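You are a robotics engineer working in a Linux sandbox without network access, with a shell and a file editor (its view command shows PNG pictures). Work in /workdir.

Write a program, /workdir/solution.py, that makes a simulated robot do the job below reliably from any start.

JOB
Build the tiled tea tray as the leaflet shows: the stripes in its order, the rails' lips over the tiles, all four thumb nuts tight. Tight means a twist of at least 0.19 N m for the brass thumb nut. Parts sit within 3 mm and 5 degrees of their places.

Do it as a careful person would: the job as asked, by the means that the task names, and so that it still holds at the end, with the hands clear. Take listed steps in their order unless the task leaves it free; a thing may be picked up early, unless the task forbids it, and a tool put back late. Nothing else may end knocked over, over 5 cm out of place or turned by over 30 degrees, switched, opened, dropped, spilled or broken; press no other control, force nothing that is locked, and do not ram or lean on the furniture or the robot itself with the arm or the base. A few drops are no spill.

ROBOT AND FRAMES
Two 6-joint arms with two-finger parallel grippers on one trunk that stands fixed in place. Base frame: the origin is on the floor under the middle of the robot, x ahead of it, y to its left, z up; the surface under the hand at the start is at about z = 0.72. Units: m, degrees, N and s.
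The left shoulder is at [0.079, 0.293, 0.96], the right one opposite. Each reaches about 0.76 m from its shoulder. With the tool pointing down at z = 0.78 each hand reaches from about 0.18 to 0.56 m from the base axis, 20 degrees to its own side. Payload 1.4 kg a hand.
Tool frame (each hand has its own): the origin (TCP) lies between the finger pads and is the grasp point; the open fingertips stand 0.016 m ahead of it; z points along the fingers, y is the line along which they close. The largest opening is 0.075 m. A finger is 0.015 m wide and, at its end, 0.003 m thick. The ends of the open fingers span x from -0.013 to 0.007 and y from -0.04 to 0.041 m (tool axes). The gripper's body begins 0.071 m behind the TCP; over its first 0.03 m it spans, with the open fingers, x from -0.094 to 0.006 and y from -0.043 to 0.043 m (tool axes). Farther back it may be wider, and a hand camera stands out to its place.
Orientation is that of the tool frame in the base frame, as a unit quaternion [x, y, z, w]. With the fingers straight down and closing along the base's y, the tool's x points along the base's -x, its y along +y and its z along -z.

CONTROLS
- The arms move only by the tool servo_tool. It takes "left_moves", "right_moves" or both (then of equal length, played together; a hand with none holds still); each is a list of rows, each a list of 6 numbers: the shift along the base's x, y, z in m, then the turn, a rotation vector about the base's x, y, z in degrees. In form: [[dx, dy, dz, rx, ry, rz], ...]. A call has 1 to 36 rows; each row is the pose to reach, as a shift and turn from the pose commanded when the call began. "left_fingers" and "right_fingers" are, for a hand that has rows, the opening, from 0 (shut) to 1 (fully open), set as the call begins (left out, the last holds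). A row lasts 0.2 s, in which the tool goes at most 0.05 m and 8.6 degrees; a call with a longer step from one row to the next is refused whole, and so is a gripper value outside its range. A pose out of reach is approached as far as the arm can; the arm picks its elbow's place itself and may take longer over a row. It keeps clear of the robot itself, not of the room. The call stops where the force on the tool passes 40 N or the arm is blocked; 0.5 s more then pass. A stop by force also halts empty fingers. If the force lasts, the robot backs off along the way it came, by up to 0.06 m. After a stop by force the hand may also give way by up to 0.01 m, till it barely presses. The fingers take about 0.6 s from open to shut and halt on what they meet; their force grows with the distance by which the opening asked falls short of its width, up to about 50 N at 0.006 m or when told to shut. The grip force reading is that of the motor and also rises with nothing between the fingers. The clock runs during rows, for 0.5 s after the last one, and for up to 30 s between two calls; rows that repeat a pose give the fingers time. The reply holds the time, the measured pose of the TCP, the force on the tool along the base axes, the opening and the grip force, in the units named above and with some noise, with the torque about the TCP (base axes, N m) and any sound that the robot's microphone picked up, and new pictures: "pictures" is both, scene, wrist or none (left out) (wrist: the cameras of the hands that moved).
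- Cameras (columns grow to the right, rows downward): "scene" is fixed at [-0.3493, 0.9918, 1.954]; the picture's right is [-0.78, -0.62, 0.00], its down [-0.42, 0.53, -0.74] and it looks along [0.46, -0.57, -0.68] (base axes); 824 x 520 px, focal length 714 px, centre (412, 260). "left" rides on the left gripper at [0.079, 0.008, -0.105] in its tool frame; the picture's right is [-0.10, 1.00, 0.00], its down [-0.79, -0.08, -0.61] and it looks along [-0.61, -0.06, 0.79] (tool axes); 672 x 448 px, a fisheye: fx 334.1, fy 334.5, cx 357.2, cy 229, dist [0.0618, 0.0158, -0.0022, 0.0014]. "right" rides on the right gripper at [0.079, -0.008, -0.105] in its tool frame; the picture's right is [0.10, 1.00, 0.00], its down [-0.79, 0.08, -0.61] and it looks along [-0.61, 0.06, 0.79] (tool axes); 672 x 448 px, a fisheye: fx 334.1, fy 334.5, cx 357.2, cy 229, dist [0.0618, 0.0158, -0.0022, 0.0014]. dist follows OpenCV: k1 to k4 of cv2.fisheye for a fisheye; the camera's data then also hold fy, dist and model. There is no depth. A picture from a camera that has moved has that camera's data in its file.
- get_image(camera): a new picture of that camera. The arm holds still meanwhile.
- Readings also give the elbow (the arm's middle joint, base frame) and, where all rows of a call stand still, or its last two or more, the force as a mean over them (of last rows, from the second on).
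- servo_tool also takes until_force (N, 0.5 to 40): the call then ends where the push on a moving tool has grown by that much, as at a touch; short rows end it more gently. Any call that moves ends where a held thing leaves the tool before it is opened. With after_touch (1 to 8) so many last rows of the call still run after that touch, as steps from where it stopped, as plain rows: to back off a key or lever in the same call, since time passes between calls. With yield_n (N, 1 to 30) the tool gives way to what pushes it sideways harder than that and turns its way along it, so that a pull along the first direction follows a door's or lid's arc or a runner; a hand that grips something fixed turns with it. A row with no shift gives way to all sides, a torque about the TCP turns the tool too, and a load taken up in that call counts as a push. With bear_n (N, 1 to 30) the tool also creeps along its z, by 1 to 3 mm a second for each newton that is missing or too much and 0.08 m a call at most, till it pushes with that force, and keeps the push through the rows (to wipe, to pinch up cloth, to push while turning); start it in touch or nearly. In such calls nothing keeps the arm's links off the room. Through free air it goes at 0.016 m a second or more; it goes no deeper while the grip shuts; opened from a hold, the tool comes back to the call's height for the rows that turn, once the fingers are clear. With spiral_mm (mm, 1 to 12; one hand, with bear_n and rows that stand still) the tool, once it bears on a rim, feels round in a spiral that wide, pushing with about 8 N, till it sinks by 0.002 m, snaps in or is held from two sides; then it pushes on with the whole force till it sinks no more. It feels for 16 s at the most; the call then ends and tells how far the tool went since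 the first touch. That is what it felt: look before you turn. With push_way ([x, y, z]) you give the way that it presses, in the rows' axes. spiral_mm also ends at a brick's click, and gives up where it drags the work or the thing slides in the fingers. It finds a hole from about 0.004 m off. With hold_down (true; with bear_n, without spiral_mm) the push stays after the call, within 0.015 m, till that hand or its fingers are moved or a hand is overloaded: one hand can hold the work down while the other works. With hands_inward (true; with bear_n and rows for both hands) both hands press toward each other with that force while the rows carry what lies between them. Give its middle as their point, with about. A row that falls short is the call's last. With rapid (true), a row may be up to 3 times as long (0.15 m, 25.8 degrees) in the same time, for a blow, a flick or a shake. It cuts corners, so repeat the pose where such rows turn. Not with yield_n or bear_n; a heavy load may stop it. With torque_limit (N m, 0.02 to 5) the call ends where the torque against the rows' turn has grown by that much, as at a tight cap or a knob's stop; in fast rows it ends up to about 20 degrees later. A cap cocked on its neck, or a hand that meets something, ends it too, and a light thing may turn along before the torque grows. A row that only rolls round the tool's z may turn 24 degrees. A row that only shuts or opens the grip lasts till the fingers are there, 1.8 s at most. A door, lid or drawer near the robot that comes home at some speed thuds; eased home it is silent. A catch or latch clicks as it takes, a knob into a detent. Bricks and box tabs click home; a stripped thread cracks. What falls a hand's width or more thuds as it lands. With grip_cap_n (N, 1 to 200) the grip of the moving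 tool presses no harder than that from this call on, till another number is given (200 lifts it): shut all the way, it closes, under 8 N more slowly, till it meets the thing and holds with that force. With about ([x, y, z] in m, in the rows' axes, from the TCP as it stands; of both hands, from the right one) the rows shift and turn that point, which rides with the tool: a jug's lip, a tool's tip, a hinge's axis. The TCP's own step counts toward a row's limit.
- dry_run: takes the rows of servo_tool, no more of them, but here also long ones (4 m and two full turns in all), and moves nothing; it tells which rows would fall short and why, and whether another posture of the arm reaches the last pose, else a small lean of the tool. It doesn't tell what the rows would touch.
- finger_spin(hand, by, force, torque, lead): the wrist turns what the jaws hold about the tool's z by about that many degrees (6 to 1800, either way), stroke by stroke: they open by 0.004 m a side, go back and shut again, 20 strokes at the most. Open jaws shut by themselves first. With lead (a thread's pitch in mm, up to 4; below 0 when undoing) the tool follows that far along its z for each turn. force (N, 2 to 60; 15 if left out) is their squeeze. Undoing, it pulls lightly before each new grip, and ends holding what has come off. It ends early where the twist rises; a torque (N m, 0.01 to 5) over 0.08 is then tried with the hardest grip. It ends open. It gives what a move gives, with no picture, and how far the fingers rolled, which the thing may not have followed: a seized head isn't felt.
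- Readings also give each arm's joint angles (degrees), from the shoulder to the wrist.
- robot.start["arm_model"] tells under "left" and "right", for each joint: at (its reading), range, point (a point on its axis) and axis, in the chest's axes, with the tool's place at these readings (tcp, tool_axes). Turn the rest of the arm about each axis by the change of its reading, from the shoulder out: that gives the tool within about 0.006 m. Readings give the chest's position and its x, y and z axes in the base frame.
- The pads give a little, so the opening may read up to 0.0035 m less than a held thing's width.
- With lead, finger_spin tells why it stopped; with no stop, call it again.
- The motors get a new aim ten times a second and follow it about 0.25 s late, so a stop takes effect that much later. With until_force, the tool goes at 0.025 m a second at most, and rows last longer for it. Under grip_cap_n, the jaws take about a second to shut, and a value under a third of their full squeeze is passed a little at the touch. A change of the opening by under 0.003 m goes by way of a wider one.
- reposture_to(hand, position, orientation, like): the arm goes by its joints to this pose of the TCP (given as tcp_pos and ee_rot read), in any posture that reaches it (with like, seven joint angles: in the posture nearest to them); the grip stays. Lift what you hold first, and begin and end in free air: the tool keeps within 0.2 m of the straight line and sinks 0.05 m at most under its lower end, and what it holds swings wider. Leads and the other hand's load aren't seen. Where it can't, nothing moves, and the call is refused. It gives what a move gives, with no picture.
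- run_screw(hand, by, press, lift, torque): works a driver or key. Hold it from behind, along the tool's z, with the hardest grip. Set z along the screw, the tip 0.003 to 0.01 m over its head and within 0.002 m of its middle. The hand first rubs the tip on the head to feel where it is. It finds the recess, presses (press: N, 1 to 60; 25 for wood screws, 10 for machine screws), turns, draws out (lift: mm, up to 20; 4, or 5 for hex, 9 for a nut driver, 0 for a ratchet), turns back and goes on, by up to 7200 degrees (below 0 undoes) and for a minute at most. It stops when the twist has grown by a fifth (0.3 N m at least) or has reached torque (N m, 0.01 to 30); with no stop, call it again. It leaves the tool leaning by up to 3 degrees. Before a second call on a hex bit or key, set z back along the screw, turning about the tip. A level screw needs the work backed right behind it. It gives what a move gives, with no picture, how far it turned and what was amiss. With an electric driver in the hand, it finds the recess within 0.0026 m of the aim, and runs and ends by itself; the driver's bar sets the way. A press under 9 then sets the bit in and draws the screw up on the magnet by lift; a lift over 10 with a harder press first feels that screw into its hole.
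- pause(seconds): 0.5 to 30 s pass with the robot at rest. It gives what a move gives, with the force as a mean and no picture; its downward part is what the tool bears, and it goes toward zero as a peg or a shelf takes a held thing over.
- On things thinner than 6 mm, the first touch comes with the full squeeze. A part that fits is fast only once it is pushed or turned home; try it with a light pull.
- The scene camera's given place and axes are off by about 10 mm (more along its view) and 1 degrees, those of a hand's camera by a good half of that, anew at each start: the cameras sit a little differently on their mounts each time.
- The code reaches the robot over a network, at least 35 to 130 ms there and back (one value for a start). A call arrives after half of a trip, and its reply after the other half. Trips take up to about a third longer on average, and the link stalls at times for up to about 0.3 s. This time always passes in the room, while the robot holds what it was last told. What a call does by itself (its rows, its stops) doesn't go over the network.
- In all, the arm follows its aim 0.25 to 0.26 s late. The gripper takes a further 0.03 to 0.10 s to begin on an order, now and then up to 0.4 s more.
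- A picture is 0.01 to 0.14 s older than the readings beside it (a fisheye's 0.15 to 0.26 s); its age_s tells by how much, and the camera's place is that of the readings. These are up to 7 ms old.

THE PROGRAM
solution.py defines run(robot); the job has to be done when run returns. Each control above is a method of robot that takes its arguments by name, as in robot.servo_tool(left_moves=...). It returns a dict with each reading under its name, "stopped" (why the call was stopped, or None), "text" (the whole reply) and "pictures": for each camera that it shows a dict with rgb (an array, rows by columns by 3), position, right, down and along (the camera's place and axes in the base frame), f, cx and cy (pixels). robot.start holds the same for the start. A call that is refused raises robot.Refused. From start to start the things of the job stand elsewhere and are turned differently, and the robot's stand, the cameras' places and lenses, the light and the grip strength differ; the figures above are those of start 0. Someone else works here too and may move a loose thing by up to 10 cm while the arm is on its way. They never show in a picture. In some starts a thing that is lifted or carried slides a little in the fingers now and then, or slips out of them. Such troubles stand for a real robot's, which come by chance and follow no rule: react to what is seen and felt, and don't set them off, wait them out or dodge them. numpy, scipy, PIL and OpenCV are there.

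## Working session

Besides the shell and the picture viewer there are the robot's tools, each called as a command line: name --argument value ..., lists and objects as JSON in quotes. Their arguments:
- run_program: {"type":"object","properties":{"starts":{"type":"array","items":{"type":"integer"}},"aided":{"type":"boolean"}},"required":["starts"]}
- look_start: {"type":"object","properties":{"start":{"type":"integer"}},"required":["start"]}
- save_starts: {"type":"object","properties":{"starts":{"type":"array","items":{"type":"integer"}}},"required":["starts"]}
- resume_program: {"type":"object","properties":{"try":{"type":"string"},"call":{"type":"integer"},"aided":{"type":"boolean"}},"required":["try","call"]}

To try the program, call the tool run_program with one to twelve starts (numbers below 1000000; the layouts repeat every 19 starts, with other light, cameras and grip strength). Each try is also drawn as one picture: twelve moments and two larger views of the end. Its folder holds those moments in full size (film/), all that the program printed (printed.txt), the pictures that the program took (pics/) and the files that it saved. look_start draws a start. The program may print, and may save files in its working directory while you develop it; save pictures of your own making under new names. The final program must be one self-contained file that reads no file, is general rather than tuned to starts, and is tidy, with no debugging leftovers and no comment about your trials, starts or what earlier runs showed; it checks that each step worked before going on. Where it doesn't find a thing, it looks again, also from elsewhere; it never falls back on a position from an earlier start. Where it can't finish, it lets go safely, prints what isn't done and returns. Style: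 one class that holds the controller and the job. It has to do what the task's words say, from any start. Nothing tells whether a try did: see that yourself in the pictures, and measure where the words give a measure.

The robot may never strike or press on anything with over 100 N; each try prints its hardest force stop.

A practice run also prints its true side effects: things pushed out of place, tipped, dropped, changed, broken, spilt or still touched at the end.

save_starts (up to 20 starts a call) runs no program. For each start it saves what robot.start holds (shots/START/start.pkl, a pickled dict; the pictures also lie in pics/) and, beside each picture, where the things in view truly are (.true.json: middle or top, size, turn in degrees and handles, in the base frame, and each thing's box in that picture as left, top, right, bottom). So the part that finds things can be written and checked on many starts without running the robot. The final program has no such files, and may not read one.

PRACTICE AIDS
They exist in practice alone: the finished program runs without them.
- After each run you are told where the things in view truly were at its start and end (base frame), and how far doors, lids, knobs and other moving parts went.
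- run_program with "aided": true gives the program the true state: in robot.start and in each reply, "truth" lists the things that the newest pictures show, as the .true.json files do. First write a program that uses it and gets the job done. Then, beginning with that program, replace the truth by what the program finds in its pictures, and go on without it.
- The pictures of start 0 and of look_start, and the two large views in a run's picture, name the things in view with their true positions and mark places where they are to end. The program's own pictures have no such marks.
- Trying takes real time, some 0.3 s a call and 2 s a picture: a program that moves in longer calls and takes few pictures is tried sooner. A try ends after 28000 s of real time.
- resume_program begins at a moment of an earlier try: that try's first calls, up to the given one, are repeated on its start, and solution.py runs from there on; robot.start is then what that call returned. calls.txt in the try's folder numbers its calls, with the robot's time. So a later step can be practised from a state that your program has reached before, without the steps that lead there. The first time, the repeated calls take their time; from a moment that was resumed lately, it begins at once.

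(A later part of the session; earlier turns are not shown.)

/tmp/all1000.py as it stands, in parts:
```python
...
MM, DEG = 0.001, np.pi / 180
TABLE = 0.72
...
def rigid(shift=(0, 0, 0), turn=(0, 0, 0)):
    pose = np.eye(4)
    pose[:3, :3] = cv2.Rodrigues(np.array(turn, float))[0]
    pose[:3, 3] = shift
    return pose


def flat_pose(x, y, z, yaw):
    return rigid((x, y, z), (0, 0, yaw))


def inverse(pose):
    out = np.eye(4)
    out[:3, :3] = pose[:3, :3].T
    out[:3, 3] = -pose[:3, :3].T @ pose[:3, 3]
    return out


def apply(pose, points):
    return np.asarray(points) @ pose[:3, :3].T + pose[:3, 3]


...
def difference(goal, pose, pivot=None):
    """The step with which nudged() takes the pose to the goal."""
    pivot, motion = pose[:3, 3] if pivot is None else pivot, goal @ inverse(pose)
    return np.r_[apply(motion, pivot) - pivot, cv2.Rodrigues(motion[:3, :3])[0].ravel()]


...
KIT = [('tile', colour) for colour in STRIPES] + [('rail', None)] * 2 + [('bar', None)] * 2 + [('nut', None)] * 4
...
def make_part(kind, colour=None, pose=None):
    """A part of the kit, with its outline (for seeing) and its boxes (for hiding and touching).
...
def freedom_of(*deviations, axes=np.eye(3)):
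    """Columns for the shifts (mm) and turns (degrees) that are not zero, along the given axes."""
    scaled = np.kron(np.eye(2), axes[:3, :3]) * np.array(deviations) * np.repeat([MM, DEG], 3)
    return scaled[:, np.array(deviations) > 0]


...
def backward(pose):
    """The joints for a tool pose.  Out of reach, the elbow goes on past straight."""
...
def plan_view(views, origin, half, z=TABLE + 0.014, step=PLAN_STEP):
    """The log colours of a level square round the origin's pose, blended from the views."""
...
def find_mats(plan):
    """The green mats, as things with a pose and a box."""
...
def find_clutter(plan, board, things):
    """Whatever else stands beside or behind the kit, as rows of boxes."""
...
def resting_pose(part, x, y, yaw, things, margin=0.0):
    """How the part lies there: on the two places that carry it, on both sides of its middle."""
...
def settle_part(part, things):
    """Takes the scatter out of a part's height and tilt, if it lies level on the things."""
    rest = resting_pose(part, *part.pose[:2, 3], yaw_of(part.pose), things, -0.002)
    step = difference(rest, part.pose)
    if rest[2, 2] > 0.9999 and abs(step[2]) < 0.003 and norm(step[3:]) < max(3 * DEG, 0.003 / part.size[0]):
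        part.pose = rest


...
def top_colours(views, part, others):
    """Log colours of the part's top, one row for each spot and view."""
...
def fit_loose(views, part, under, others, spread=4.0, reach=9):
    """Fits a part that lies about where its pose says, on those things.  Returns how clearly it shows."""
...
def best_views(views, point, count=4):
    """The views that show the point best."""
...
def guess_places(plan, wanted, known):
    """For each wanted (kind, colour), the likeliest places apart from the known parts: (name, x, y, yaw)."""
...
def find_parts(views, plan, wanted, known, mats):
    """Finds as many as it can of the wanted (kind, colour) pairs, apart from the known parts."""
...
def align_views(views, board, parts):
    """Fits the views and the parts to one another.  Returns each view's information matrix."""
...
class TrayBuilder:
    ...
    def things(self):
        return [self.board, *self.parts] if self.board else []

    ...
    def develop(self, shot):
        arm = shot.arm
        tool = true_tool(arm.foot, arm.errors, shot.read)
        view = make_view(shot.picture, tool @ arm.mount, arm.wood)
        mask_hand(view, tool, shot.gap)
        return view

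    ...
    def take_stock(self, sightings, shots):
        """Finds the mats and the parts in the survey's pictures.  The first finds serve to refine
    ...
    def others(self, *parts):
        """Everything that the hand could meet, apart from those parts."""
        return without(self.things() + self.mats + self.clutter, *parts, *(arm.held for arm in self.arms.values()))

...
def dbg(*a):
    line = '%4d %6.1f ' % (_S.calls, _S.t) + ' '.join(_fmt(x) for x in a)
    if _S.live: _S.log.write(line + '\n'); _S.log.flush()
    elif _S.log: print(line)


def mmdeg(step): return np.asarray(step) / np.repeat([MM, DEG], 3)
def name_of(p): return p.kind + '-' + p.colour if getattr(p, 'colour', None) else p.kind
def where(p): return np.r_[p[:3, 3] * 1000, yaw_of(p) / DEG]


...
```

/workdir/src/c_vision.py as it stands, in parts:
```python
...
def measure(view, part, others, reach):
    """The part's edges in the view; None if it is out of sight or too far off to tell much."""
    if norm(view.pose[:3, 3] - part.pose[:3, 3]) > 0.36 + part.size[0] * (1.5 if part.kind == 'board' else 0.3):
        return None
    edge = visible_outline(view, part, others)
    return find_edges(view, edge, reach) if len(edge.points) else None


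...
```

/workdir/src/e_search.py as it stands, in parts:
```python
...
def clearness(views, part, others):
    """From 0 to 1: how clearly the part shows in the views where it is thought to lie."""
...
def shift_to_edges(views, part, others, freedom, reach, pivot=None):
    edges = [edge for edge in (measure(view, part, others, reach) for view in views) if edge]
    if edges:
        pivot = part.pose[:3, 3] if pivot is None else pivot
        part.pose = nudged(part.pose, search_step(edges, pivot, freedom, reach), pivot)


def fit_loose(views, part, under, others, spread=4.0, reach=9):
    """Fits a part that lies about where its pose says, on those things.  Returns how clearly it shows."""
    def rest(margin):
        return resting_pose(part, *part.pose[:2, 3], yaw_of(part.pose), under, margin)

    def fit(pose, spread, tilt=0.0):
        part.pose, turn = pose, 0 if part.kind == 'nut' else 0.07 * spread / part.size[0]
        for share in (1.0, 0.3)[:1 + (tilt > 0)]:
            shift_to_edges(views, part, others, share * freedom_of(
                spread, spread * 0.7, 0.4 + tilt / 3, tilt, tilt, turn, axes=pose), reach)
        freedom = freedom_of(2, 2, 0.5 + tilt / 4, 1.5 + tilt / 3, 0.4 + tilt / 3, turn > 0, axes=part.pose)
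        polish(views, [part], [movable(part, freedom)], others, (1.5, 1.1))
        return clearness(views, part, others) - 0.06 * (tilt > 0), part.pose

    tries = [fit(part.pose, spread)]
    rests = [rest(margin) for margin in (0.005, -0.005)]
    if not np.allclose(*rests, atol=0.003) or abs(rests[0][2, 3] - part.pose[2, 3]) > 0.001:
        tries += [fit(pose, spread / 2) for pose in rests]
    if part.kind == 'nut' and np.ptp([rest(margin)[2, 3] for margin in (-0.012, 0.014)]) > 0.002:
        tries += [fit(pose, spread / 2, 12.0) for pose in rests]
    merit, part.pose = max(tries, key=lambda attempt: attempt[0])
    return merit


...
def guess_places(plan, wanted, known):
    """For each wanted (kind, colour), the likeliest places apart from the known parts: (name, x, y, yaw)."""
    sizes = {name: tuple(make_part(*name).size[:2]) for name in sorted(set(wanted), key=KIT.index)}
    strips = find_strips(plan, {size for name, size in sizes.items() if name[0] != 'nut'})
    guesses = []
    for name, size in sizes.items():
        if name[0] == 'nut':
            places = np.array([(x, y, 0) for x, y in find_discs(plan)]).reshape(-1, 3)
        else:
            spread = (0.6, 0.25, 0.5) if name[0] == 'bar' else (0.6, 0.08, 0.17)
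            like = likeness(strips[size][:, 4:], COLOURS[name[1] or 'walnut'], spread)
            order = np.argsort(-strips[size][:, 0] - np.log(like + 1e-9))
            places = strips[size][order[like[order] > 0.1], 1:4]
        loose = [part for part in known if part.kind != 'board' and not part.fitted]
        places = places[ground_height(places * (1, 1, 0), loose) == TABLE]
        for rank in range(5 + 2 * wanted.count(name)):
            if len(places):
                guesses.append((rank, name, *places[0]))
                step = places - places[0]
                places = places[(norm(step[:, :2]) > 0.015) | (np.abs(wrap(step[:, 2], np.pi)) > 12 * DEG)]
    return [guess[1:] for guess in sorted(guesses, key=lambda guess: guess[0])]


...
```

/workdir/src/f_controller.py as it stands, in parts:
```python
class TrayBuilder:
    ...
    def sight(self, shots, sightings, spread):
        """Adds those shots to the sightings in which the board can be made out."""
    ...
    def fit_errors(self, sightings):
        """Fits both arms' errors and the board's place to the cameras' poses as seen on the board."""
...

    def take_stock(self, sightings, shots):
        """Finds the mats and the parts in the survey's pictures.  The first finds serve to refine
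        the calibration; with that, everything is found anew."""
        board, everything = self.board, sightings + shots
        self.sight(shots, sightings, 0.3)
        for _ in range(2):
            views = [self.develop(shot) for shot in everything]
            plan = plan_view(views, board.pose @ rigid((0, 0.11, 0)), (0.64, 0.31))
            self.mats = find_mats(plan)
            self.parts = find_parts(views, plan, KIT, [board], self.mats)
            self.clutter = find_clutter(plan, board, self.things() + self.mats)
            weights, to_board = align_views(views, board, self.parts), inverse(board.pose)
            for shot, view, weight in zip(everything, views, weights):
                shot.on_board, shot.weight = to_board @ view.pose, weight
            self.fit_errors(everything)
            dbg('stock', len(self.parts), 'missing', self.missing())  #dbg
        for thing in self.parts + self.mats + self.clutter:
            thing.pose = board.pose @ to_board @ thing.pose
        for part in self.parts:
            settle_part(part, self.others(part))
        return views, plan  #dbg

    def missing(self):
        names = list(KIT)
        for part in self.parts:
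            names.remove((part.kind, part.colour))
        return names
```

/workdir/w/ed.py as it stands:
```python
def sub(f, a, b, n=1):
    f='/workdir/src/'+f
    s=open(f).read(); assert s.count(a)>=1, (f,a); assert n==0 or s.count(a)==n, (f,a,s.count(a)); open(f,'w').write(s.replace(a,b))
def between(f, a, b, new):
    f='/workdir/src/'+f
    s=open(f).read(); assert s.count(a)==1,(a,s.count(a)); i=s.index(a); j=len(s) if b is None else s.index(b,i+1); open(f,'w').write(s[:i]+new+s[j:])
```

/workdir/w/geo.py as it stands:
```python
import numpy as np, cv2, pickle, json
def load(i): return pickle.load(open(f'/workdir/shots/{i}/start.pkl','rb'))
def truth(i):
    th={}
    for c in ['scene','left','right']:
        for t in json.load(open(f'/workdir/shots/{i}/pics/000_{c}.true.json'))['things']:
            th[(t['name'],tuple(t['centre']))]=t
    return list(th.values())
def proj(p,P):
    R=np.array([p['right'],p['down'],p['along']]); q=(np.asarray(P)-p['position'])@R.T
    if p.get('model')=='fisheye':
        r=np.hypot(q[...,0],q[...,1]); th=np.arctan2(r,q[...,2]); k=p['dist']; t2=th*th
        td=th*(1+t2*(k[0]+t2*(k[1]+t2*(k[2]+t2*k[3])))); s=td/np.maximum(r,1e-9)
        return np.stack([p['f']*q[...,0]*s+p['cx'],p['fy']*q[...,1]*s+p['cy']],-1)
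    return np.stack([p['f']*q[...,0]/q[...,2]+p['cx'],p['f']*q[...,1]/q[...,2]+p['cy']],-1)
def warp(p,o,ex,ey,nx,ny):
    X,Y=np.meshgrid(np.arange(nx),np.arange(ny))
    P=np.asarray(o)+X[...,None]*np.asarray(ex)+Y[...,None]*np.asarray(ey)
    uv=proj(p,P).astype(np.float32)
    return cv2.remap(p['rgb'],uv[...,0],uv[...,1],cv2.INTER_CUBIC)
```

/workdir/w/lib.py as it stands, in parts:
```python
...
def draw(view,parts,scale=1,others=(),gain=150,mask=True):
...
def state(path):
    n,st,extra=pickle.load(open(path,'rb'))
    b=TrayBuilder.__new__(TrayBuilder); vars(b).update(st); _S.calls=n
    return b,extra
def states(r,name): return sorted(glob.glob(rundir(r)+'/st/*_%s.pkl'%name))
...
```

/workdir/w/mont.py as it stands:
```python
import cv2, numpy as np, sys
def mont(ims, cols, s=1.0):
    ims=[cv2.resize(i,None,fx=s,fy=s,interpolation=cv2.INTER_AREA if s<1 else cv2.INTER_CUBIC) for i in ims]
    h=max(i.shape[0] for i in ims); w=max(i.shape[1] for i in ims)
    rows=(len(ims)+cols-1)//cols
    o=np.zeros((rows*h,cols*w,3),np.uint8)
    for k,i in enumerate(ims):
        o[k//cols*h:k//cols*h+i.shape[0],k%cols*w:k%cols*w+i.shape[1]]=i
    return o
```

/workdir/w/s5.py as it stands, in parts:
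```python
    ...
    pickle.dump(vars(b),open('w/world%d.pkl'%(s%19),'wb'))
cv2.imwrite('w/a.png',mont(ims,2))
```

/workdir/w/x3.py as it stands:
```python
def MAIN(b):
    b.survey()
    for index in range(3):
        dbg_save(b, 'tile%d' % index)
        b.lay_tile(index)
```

```bash
cd /workdir && export OMP_NUM_THREADS=1 OPENBLAS_NUM_THREADS=1; cat > w/s6.py <<'E'
from lib import *
b,(sight,shots)=state(states(sys.argv[1],'shots')[0])
for sh in shots: sh.weight=None
all_=sight+shots
views,plan=b.take_stock(sight,shots)
pickle.dump((vars(b),all_),open('/tmp/s6.pkl','wb'))
for s in all_:
    v=b.develop(s); t=b.board.pose@s.on_board
    piv=apply(v.pose,(0,-.1,.28))
    print(s.arm.side,mmdeg(difference(t,v.pose,piv)).round(1),(backward(inverse(s.arm.foot)@s.read)/DEG).round())
ims=[draw(b.develop(s),b.things(),0.9,gain=130) for s in all_ if s.arm.side==sys.argv[2]]
cv2.imwrite('w/a.png',mont(ims,3))
E
python w/s6.py 009_start51 left
```

```text
right [-0.5  1.1  0.4  0.  -0.   0. ] [38. 41. 58. 71. -1. -1.]
right [-0.3 -0.5 -0.1 -0.   0.   0.1] [ 43.  46.  58.  68. -12. -56.]
right [-0.4 -0.4 -0.5  0.   0.   0.2] [ 38.  46.  62.  72.  -8. -90.]
right [-0.2 -1.  -0.1 -0.1  0.2 -0. ] [ 47.  16. 113.  22. -16. -26.]
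right [ 1.  -0.1  0.4 -0.  -0.1 -0.1] [38. 56. 50. 71.  0.  8.]
right [-0.8  0.7 -0.6  0.1 -0.2  0.1] [35. 46. 60. 66.  8. 46.]
right [ 1.1 -0.7  0.8 -0.1  0.1 -0. ] [ 23.  41.  72.  71.  25. 100.]
left [ 1.  -1.2 -0.5  0.  -0.5 -0.1] [-40.  43.  55.  72.   0.   2.]
left [ 1.5  1.  -0.1 -0.1  0.1  0.1] [-45.  48.  54.  70.  12.  55.]
left [-0.7  0.8 -0.5  0.  -0.  -0.2] [-39.  44.  64.  72.   8.  90.]
left [ 0.1  1.9 -0.4 -0.3  0.2  0.1] [-48.  18. 111.  24.  16.  27.]
left [ 1.7  0.2 -0.2 -0.  -0.3 -0.1] [-40.  57.  47.  72.  -0.  -8.]
left [ 0.1 -0.7 -0.2  0.  -0.2 -0.1] [-36.  48.  57.  67.  -9. -46.]
left [ 0.7  0.2  0.8  0.   0.3 -0.1] [ -24.   42.   70.   72.  -25. -100.]
right [ 0.   0.4 -0.   0.  -0.   0.1] [ 18.  60.  34.  73.  -3. -24.]
right [ 0.2 -0.8 -0.2 -0.  -0.2 -0.2] [-4. 60. 36. 73.  8. 33.]
right [ 0.9  0.6 -0.7  0.2 -0.2  0. ] [-12.  40.  72.  57.  -4. -30.]
right [ 0.3  0.2  0.4 -0.  -0.  -0.2] [-14.   8. 118.  42.   6.  23.]
right [ 0.1  0.5 -0.1 -0.1  0.   0. ] [  6.   3. 123.  41.  -2. -20.]
left [-1.1 -0.7 -0.1 -0.1 -0.2 -0. ] [-22.  56.  41.  66.   5.  23.]
left [-4.3  1.2 -1.3  0.1 -0.   0.2] [ -1.  58.  38.  68.  -6. -33.]
left [ 1.5 -2.   0.8 -0.1  0.1 -0.1] [ 8. 38. 74. 53.  6. 29.]
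left [ 0.1 -0.9  0.6 -0.   0.1  0. ] [  9.   5. 120.  39.  -4. -22.]
left [-1.1 -0.3  0.1 -0.1  0.2  0.2] [-12.   2. 123.  39.   5.  21.]
```

View /workdir/w/a.png

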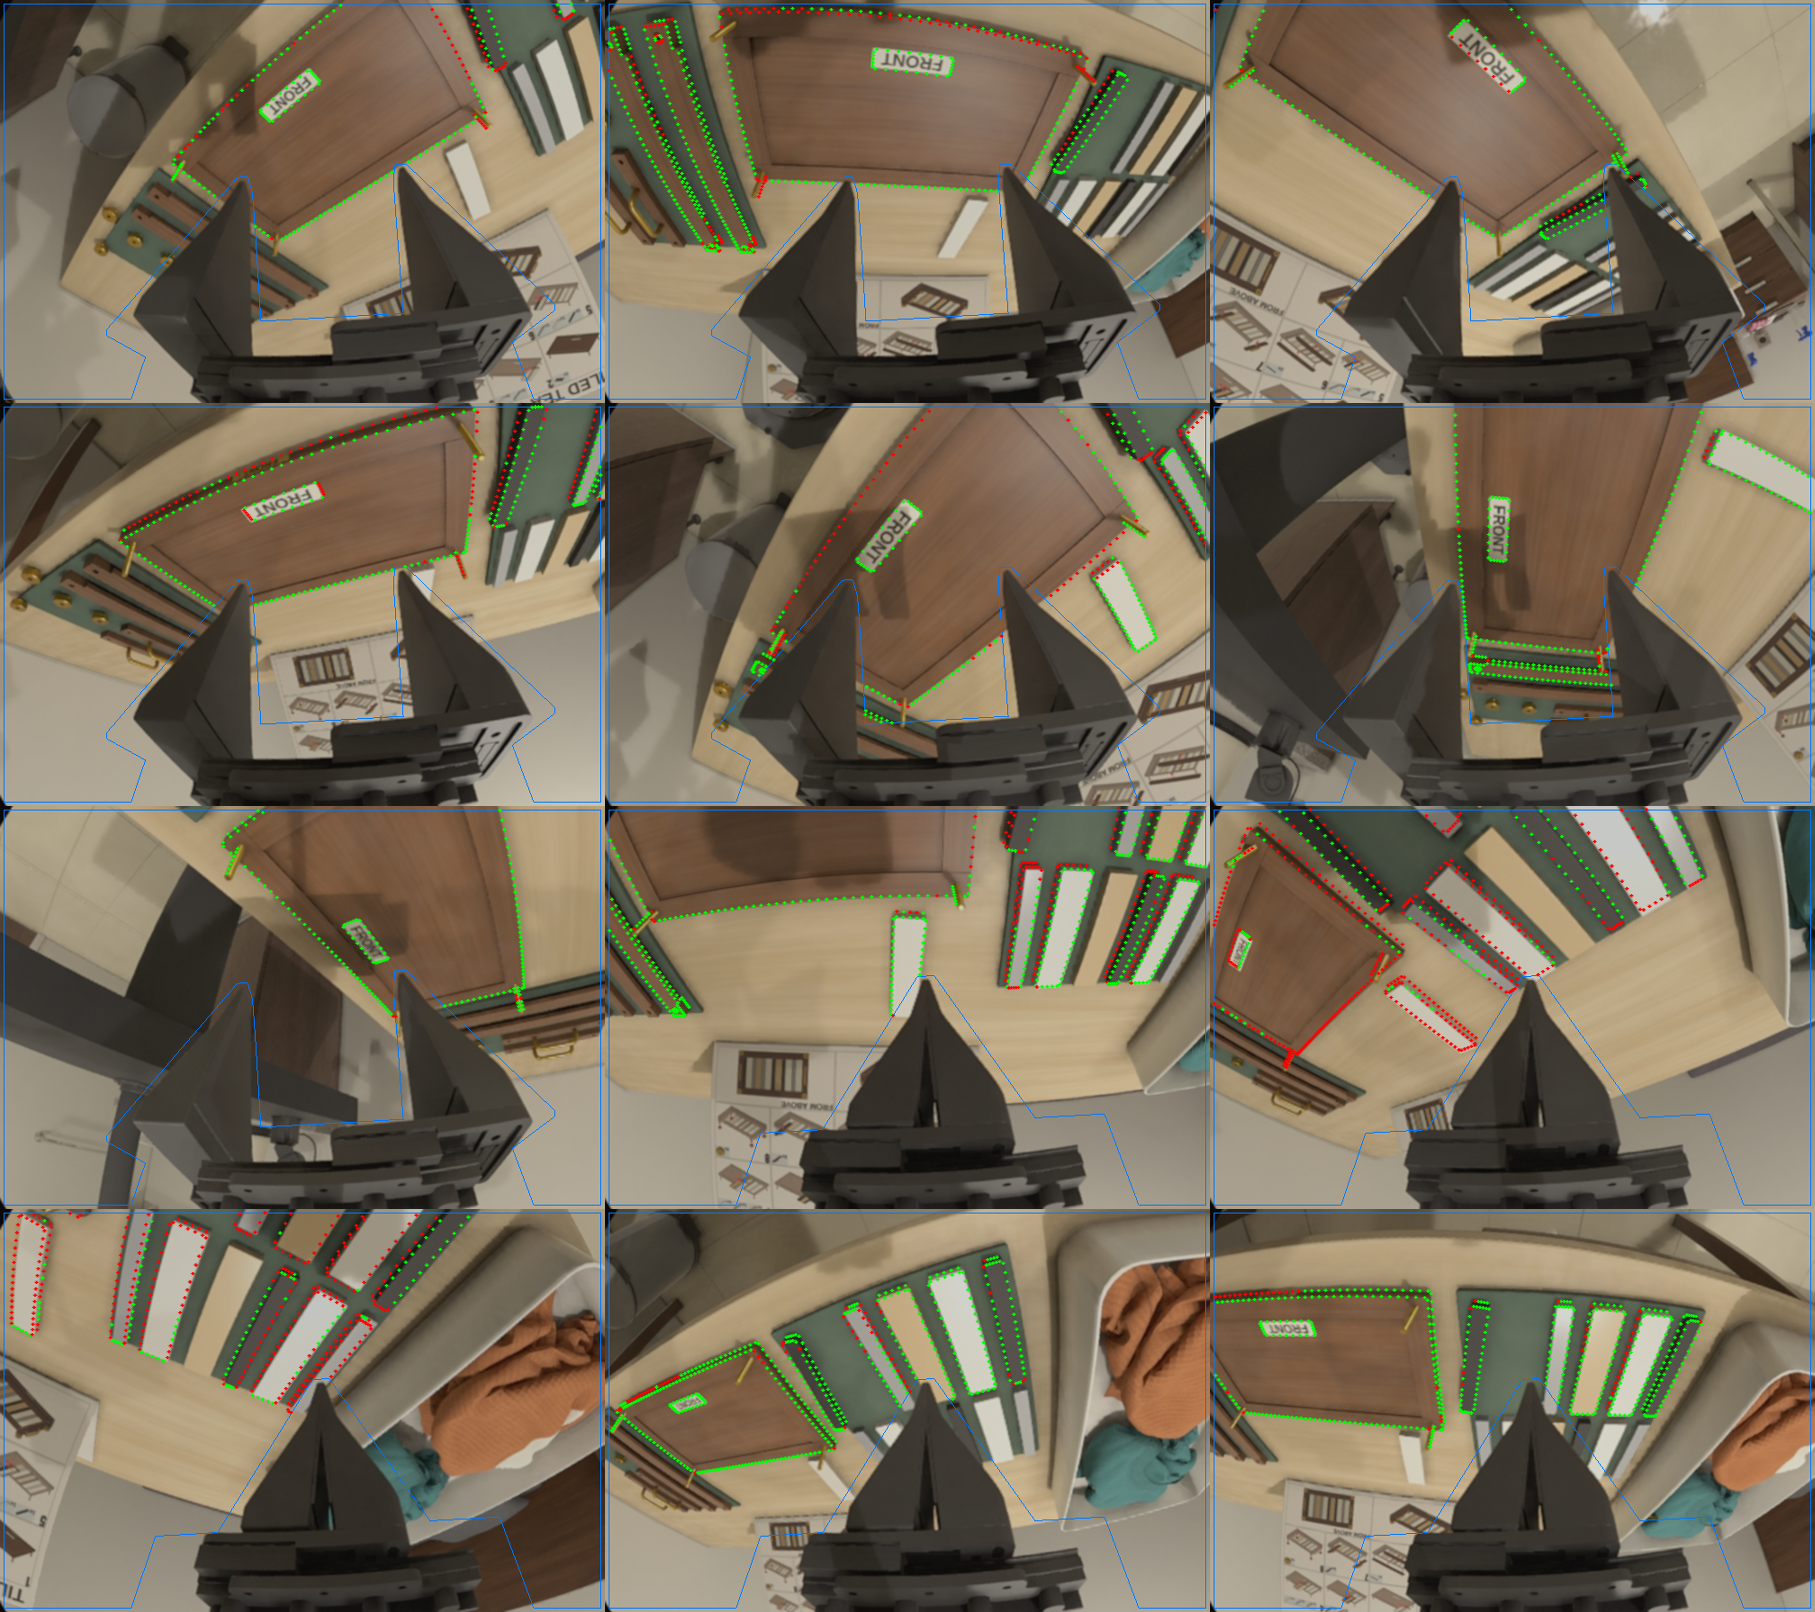

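```bash
cd /workdir && python - <<'E'
import sys; sys.path.insert(0,'/workdir/w')
from ed import *
between('f_controller.py','    def take_stock','    def missing','''    def take_stock(self, sightings, shots):
        """Finds the mats and the parts in the survey's pictures.  The first finds serve to align the
        views; with these, everything is found anew, and the calibration is refined."""
        board, everything = self.board, sightings + shots
        self.sight(shots, sightings, 0.3)
        views = [self.develop(shot) for shot in everything]
        for shot, view in zip(sightings, [views[index] for index, shot in enumerate(everything) if shot.weight is not None]):
            view.pose = board.pose @ shot.on_board
        for _ in range(2):
            plan = plan_view(views, board.pose @ rigid((0, 0.11, 0)), (0.64, 0.31))
            self.mats = find_mats(plan)
            self.parts = find_parts(views, plan, KIT, [board], self.mats)
            weights = align_views(views, board, self.parts)
            dbg('stock', len(self.parts), 'missing', self.missing())  #dbg
        self.clutter, to_board = find_clutter(plan, board, self.things() + self.mats), inverse(board.pose)
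        for shot, view, weight in zip(everything, views, weights):
            shot.on_board, shot.weight = to_board @ view.pose, weight
        self.fit_errors(everything)
        for thing in self.parts + self.mats + self.clutter:
            thing.pose = board.pose @ to_board @ thing.pose
        for part in self.parts:
            settle_part(part, self.others(part))
        return views, plan  #dbg

''')
sub('f_controller.py','''        for shot, view in zip(sightings, [views[index] for index, shot in enumerate(everything) if shot.weight is not None]):
            view.pose = board.pose @ shot.on_board
''','''        for shot, view in zip(everything, views):
            if shot.weight is not None:
                view.pose = board.pose @ shot.on_board
''')
sub('c_vision.py',"> 0.36 + part.size[0] * (1.5 if part.kind == 'board' else 0.3):","> 0.42 + 0.6 * part.size[0]:")
E
export OMP_NUM_THREADS=1 OPENBLAS_NUM_THREADS=1; sed -i "s#cv2.imwrite('w/a.png',mont(ims,2))#cv2.imwrite(os.environ.get('OUT','w/a.png'),mont(ims,2))#" w/s5.py; (OUT=w/b.png python w/s5.py 009_start40 009_start41 009_start42 009_start45 009_start46 > /tmp/o1) & python w/s5.py 009_start47 009_start48 009_start49 009_start51 009_start54 > /tmp/o2; wait; cat /tmp/o1 /tmp/o2
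```

```text
== 40 19 [('tile', 'beige')] time 37.3 [-5.52  8.47  0.    0.    0.    1.64]
   nut 0.60 [ 291.08 -305.95  722.99    0.46] tilt 13.6
   nut 0.48 [ 285.48 -355.16  725.58    1.44] tilt 21.4
== 41 19 [('bar', None)] time 43.6 [ 2.06 -1.04  0.    0.    0.    0.31]
   nut 0.58 [ 295.51 -313.41  722.75    1.62] tilt 14.6
== 42 19 [('rail', None)] time 39.1 [7.32 4.62 0.   0.   0.   0.77]
== 45 19 [('bar', None)] time 38.6 [0.26 8.78 0.   0.   0.   1.34]
== 46 19 [('tile', 'beige')] time 39.1 [ -4.54 -10.2    0.     0.     0.    -1.25]
== 47 19 [('rail', None)] time 43.0 [5.75 7.35 0.   0.   0.   1.88]
   nut 0.82 [ 329.26 -454.34  722.6    -0.03] tilt 7.4
== 48 20 [] time 48.3 [ 7.61 -4.47  0.    0.    0.   -0.66]
   tile-grey 0.79 [-0.39 -0.41 -1.07] tilt 3.5
   tile-beige 0.62 [ 0.02 -0.9  -0.94] tilt 5.9
   nut 0.54 [ 344.34 -420.69  720.     -0.24] tilt 0.0
== 49 20 [] time 42.1 [-8.91 -7.39  0.    0.    0.   -1.22]
== 51 19 [('bar', None)] time 42.6 [14.15 -9.69  0.    0.    0.   -1.45]
== 54 20 [] time 41.0 [ 3.76  3.02  0.    0.    0.   -0.03]
   tile-grey 0.82 [-0.74 -0.04 -0.78] tilt 3.6
   nut 0.71 [ 340.35 -492.31  724.35    0.14] tilt 28.5
   nut 0.50 [ 350.09 -553.28  717.16   -1.54] tilt 20.1
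```

```bash
cd /workdir && cat > w/s7.py <<'E'
from lib import *
import lib
G=vars(lib)
for a in sys.argv[1:]:
    f='/tmp/views_%s.pkl'%a
    if not os.path.exists(f):
        b,(sight,shots)=state(states(a,'shots')[0])
        for sh in shots: sh.weight=None
        allsh=sight+shots; o=b.board.pose
        keep={}
        fe=b.fit_errors
        views,plan=b.take_stock(sight,shots)
        # back into the views' frame
        M=views[0].pose@inverse(b.board.pose@allsh[0].on_board)
        for t in b.things()+b.mats: t.pose=M@t.pose
        pickle.dump((views,b.board,b.parts,b.mats),open(f,'wb'))
    views,board,parts,mats=pickle.load(open(f,'rb'))
    plan=plan_view(views,board.pose@rigid((0,.11,0)),(.64,.31))
    miss=list(KIT)
    for p in parts: miss.remove((p.kind,p.colour))
    print('==',a,miss)
    inv=inverse(board.pose)
    for p in parts:
        if (p.kind,p.colour) in miss: print('  have',name_of(p),where(inv@p.pose),'%.2f'%p.merit)
    for name,x,y,yaw in guess_places(plan,KIT,[board]):
        if name in miss:
            part=make_part(*name); vs=best_views(views,np.array([x,y,TABLE+.01])); out=[]
            for h in (0,np.pi) if name[0]=='rail' else (0,):
                part.pose=resting_pose(part,x,y,yaw+h,mats+[board])@rigid((0,-.0025*(name[0]=='rail'),0))
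                m=fit_loose(vs,part,mats+[board],[board]); c=top_colours(vs,part,[board])
                out.append('%.2f %s %s'%(m,where(inv@part.pose).round(),np.r_[np.median(c[:,:2],0),np.percentile(c[:,2],25)].round(2) if len(c) else ''))
            print('  ',where(inv@flat_pose(x,y,0,yaw)).round()[[0,1,3]],*out)
E
export OMP_NUM_THREADS=1 OPENBLAS_NUM_THREADS=1; (python w/s7.py 009_start40 009_start41 009_start42 009_start45 > /tmp/o1) & python w/s7.py 009_start46 009_start47 009_start51 > /tmp/o2; wait; cat /tmp/o1 /tmp/o2 | cut -c1-150
```

```text
== 009_start40 [('tile', 'beige')]
  have tile-beige [-328.97  -22.22    8.     86.65] 0.89
   [-328.  -20.   87.] 0.89 [-329.  -22.    7.   87.] [ 0.06  0.02 -0.05]
   [-330.  -56.   90.] 0.33 [-331.  -56.    7.   87.] [ 0.02  0.01 -0.04]
   [ 277. -156.  177.] 0.17 [ 281. -155.   -0.  177.] [-0.15  0.01 -0.04]
   [-437.   76.   78.] 0.23 [-439.   80.   -0.   81.] [-0.12  0.01  0.02]
   [-323.    9.   72.] 0.04 [-325.    5.    8.   75.] [ 0.03  0.01 -0.06]
   [-434.  110.   96.] 0.33 [-434.  103.    6.   92.] [-0.12  0.01  0.02]
   [-432.   80.   93.] 0.25 [-435.   80.    6.   93.] [-0.14  0.01  0.02]
   [-331.  -61.   78.] 0.33 [-331.  -56.    7.   87.] [ 0.02  0.01 -0.04]
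   [-327.  -15.   75.] 0.45 [-329.  -18.    7.   87.] [ 0.06  0.02 -0.05]
== 009_start41 [('bar', None)]
  have bar [414.32 108.43   8.    88.28] 0.79
   [230. 120.  90.] 0.49 [231. 115.   9.  88.] [-0.52  0.17 -0.06]
   [354. 120.  87.] 0.34 [352. 124.   8.  88.] [-0.88  0.16 -0.13]
   [226. -36.  90.] 0.23 [228. -35.  10.  88.] [-0.8   0.17 -0.08]
   [226. -68.  90.] 0.16 [227. -70.  10.  88.] [-0.77  0.16 -0.06]
   [352.  68.  90.] 0.37 [351.  64.   8.  88.] [-0.88  0.13 -0.11]
   [418. 117.  87.] 0.79 [414. 108.   8.  88.] [-0.87  0.15 -0.11]
   [288. 120.  87.] 0.52 [290. 113.  10.  88.] [-0.59  0.17 -0.06]
   [-416.  -55.   87.] 0.14 [-420.  -56.    7.   88.] [-0.92  0.05  0.09]
   [356.  49.  84.] 0.28 [350.  48.   8.  88.] [-0.83  0.14 -0.14]
== 009_start42 [('rail', None)]
  have rail [223.29  59.74   8.    89.86] 0.81
   [222.  68.  90.] 0.79 [223.  60.   8.  90.] [-0.81  0.17 -0.09] 0.56 [218.  60.   8. -90.] [-0.83  0.17 -0.1 ]
   [278.  72.  90.] 0.33 [281.  75.   8.  90.] [-0.76  0.17 -0.06] 0.32 [276.  75.   8. -90.] [-0.77  0.17 -0.07]
   [ 0. 78.  0.] 0.19 [ 1. 80. 14. -0.] [-0.63  0.18 -0.05] 0.21 [  0.  84.  12. 180.] [-0.63  0.17 -0.06]
   [222.   8.  90.] 0.26 [223.  14.   8.  90.] [-0.86  0.17 -0.08] 0.23 [218.   8.   8. -90.] [-0.87  0.17 -0.09]
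   [  0. -86.   0.] 0.21 [ -1. -84.  12.  -0.] [-0.79  0.17 -0.1 ] 0.21 [   0.  -80.   12. -180.] [-0.85  0.17 -0.11]
   [252.  79.  75.] 0.26 [251.  65.   8.  75.] [-0.79  0.14 -0.06] 0.16 [ 249.   81.    8. -104.] [-0.86  0.12 -0.07]
   [252.  52. 105.] 0.16 [255.  52.   8. 105.] [-0.86  0.1  -0.07] 0.25 [245.  56.   8. -77.] [-0.86  0.15 -0.07]
   [225.  47.  93.] 0.42 [223.  45.   8.  90.] [-0.84  0.17 -0.08] 0.39 [218.  51.   8. -90.] [-0.84  0.17 -0.09]
   [250.  38.  75.] 0.20 [251.  40.   8.  75.] [-0.85  0.15 -0.08] 0.16 [ 245.   40.    8. -105.] [-0.9   0.14 -0.09]
== 009_start45 [('bar', None)]
  have bar [362.98 134.59   8.    89.15] 0.79
   [238. -24.  90.] 0.31 [241. -20.  10.  89.] [-0.79  0.16 -0.1 ]
   [366. 140.  90.] 0.80 [363. 135.   9.  89.] [-0.86  0.15 -0.13]
   [300. 132.  90.] 0.48 [302. 137.  10.  89.] [-0.74  0.17 -0.07]
   [-408.  -40.   90.] 0.17 [-411.  -45.    8.   90.] [-0.92  0.05  0.07]
   [-408.    0.   90.] 0.21 [-411.    3.    8.   90.] [-0.92  0.06  0.12]
   [427. 141.  87.] 0.71 [425. 134.   9.  89.] [-0.89  0.14 -0.16]
   [-152.    0.   90.] 0.17 [-153.   -0.   12.   90.] [-0.58  0.18 -0.1 ]
   [242. 108.  90.] 0.10 [241. 108.   8.  89.] [-0.63  0.16 -0.1 ]
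   [296. 140.  69.] 0.17 [291. 138.   8.  72.] [-0.76  0.14 -0.05]
== 009_start46 [('tile', 'beige')]
  have tile-beige [-341.28  -29.59    8.     90.83] 0.89
   [-342.  -24.   90.] 0.89 [-341.  -30.    8.   91.] [ 0.16  0.02 -0.05]
   [-342.  -75.   93.] 0.44 [-341.  -83.    8.   91.] [ 0.08  0.01 -0.03]
   [-340.  -60.   90.] 0.27 [-341.  -57.    8.   91.] [ 0.14  0.02 -0.05]
   [-309.  135.   93.] 0.23 [-310.  130.    8.   91.] [ 0.14  0.02 -0.03]
   [-340.  -45.   81.] 0.40 [-341.  -41.    8.   91.] [ 0.17  0.02 -0.04]
   [180.  12.  93.] 0.24 [179.  12.  -1.  90.] [-0.29  0.03 -0.02]
   [ 252. -138.   -0.] 0.22 [ 253. -136.   -1.   -0.] [-0.14  0.02 -0.03]
   [-334.  -25.  111.] 0.23 [-336.  -29.    8.  110.] [ 0.09  0.01 -0.05]
   [-350.  -29.   72.] 0.32 [-350.  -29.    8.   76.] [ 0.14  0.01 -0.05]
== 009_start47 [('rail', None)]
  have rail [238.59  67.54   8.    88.41] 0.79
   [238.  83.  87.] 0.34 [239.  83.   8.  88.] [-0.72  0.17 -0.05] 0.31 [234.  83.   8. -92.] [-0.72  0.17 -0.06]
   [238.  64.  90.] 0.79 [238.  68.   8.  88.] [-0.72  0.17 -0.06] 0.50 [233.  68.   8. -92.] [-0.72  0.17 -0.06]
   [-12.  78.   0.] 0.19 [-15.  81.  13.  -0.] [-0.73  0.18 -0.08] 0.26 [-12.  82.  11. 180.] [-0.57  0.16 -0.07]
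   [294.  80.  90.] 0.34 [297.  81.   8.  88.] [-0.72  0.17 -0.06] 0.32 [292.  81.   8. -92.] [-0.72  0.17 -0.06]
   [  8. -86.   0.] 0.20 [  8. -83.  13.   0.] [-0.85  0.17 -0.09] 0.19 [  11.  -85.   53. -180.] [-0.8   0.17 -0.09]
   [298.  60.  90.] 0.84 [296.  66.   8.  88.] [-0.74  0.17 -0.05] 0.58 [291.  66.   8. -92.] [-0.74  0.18 -0.06]
   [296.  20.  90.] 0.27 [295.  18.   9.  88.] [-0.82  0.16 -0.07] 0.28 [290.  18.   8. -92.] [-0.85  0.17 -0.07]
   [358.  84.  60.] 0.24 [356.  80.   7.  60.] [-0.82 -0.12 -0.1 ] 0.31 [ 352.   80.    8. -119.] [-0.83 -0.19 -0.13]
   [-571.  159.  114.] 0.12 [-571.  159.   -0.  114.] [-0.51  0.06 -0.21] 0.12 [-573.  158.   -0.  -65.] [-0.55  0.19 -0.24]
== 009_start51 [('bar', None)]
  have bar [338.21 146.     8.    91.04] 0.82
   [340. 152.  90.] 0.82 [338. 146.   9.  91.] [-0.88  0.18 -0.09]
   [342. 116.  90.] 0.23 [339. 113.   9.  91.] [-0.98  0.15 -0.11]
   [220. -14.  93.] 0.26 [221. -13.  10.  91.] [-0.82  0.18 -0.07]
   [342.  88.  90.] 0.31 [339.  88.   9.  91.] [-0.88  0.15 -0.11]
   [-417.  -51.   93.] 0.18 [-420.  -48.    8.   95.] [-0.87  0.06  0.11]
   [214. 130.  93.] 0.21 [217. 134.   7.  91.] [-0.69  0.19 -0.07]
   [343.  61.  87.] 0.16 [340.  63.   9.  91.] [-0.79  0.08 -0.12]
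   [-152.    0.   90.] 0.32 [-152.   -3.   10.   90.] [-0.44  0.17 -0.09]
   [267. 157.  75.] 0.23 [263. 152.   7.  77.] [-0.75  0.17 -0.04]
```

```bash
cd /workdir && python - <<'E'
import sys; sys.path.insert(0,'/workdir/w')
from ed import *
sub('f_controller.py','''        for _ in range(2):
            plan = plan_view(views, board.pose @ rigid((0, 0.11, 0)), (0.64, 0.31))
            self.mats = find_mats(plan)
            self.parts = find_parts(views, plan, KIT, [board], self.mats)
            weights = align_views(views, board, self.parts)
''','''        for index in range(3):
            plan = plan_view(views, board.pose @ rigid((0, 0.11, 0)), (0.64, 0.31))
            self.mats = find_mats(plan)
            self.parts = [part for part in self.parts
                          if clearness(best_views(views, part.pose[:3, 3]), part, self.things()) > 0.68]
            self.parts += find_parts(views, plan, self.missing(), self.things(), self.mats)
            if index < 2:
                weights = align_views(views, board, self.parts)
''')
sub('f_controller.py',"self.things()) > 0.68]","[]) > 0.68]")
sub('f_controller.py','''The first finds serve to align the
        views; with these, everything is found anew, and the calibration is refined."""''','''The first finds serve to align the
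        views, doubtful parts are then found anew, and the calibration is refined."""''')
sub('e_search.py','''def fit_loose(views, part, under, others, spread=4.0, reach=9):
    """Fits a part that lies about where its pose says, on those things.  Returns how clearly it shows."""''','''def fit_loose(views, part, under, others, spread=4.0, reach=9):
    """Fits a part that lies about where its pose says, on those things.  Returns how clearly it shows."""''')
sub('e_search.py','''                spread, spread * 0.7, 0.4 + tilt / 3, tilt, tilt, turn, axes=pose), reach)
''','''                spread, spread * 0.7, 0.4 + tilt / 3, tilt, tilt, turn, axes=pose), reach)
        if part.kind != 'nut':
            shift_to_edges(views, part, others, freedom_of(2 * spread, 0, 0, 0, 0, 0, axes=part.pose), 2 * reach)
''')
sub('e_search.py','for rank in range(5 + 2 * wanted.count(name)):','for rank in range(5 + 2 * wanted.count(name) + 6 * (len(sizes) < 3)):')
E
export OMP_NUM_THREADS=1 OPENBLAS_NUM_THREADS=1; (OUT=w/b.png python w/s5.py 009_start40 009_start41 009_start42 009_start45 009_start46 > /tmp/o1) & python w/s5.py 009_start47 009_start48 009_start49 009_start51 009_start54 > /tmp/o2; wait; cat /tmp/o1 /tmp/o2
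```

```text
== 40 19 [('tile', 'beige')] time 40.9 [-5.52  8.24  0.    0.    0.    1.61]
   nut 0.49 [ 284.94 -354.76  726.07    1.24] tilt 20.4
== 41 19 [('nut', None)] time 36.2 [ 2.11 -1.33  0.    0.    0.    0.26]
== 42 20 [] time 29.5 [7.03 3.23 0.   0.   0.   0.52]
== 45 20 [] time 30.5 [0.16 7.95 0.   0.   0.   1.22]
== 46 20 [] time 25.6 [ -4.45 -10.74   0.     0.     0.    -1.32]
   tile-black 0.52 [ 0.86 -2.11  0.  ] tilt 0.0
   tile-beige 0.52 [-0.36 -1.27  0.  ] tilt 0.0
== 47 20 [] time 34.1 [5.92 7.72 0.   0.   0.   1.92]
   nut 0.82 [ 328.72 -454.34  722.63    0.14] tilt 7.1
   bar 0.49 [-2.94 -0.3   0.  ] tilt 0.0
== 48 19 [('nut', None)] time 40.4 [ 7.63 -4.37  0.    0.    0.   -0.64]
   tile-grey 0.58 [-0.43 -0.43 -1.06] tilt 3.5
   tile-grey 0.53 [ 0.03 -0.84  0.  ] tilt 0.0
   tile-black 0.47 [-0.1  -0.33  0.  ] tilt 0.0
   tile-beige 0.62 [-0.08 -0.89 -0.96] tilt 5.8
== 49 20 [] time 32.3 [-8.88 -7.3   0.    0.    0.   -1.21]
   tile-beige 0.53 [-0.13 -1.3   0.  ] tilt 0.0
== 51 20 [] time 32.8 [14.18 -9.74  0.    0.    0.   -1.46]
   tile-beige 0.53 [ 0.11 -1.27  0.  ] tilt 0.0
== 54 20 [] time 36.7 [ 3.78  3.13  0.    0.    0.   -0.02]
   tile-grey 0.76 [-0.78 -0.05 -0.79] tilt 3.6
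   tile-black 0.74 [-1.92 -2.64  1.16] tilt 1.7
   nut 0.71 [ 340.46 -492.24  724.53   -0.44] tilt 29.0
   nut 0.47 [ 503.12 -609.87  734.07   -0.07] tilt 1.6
```

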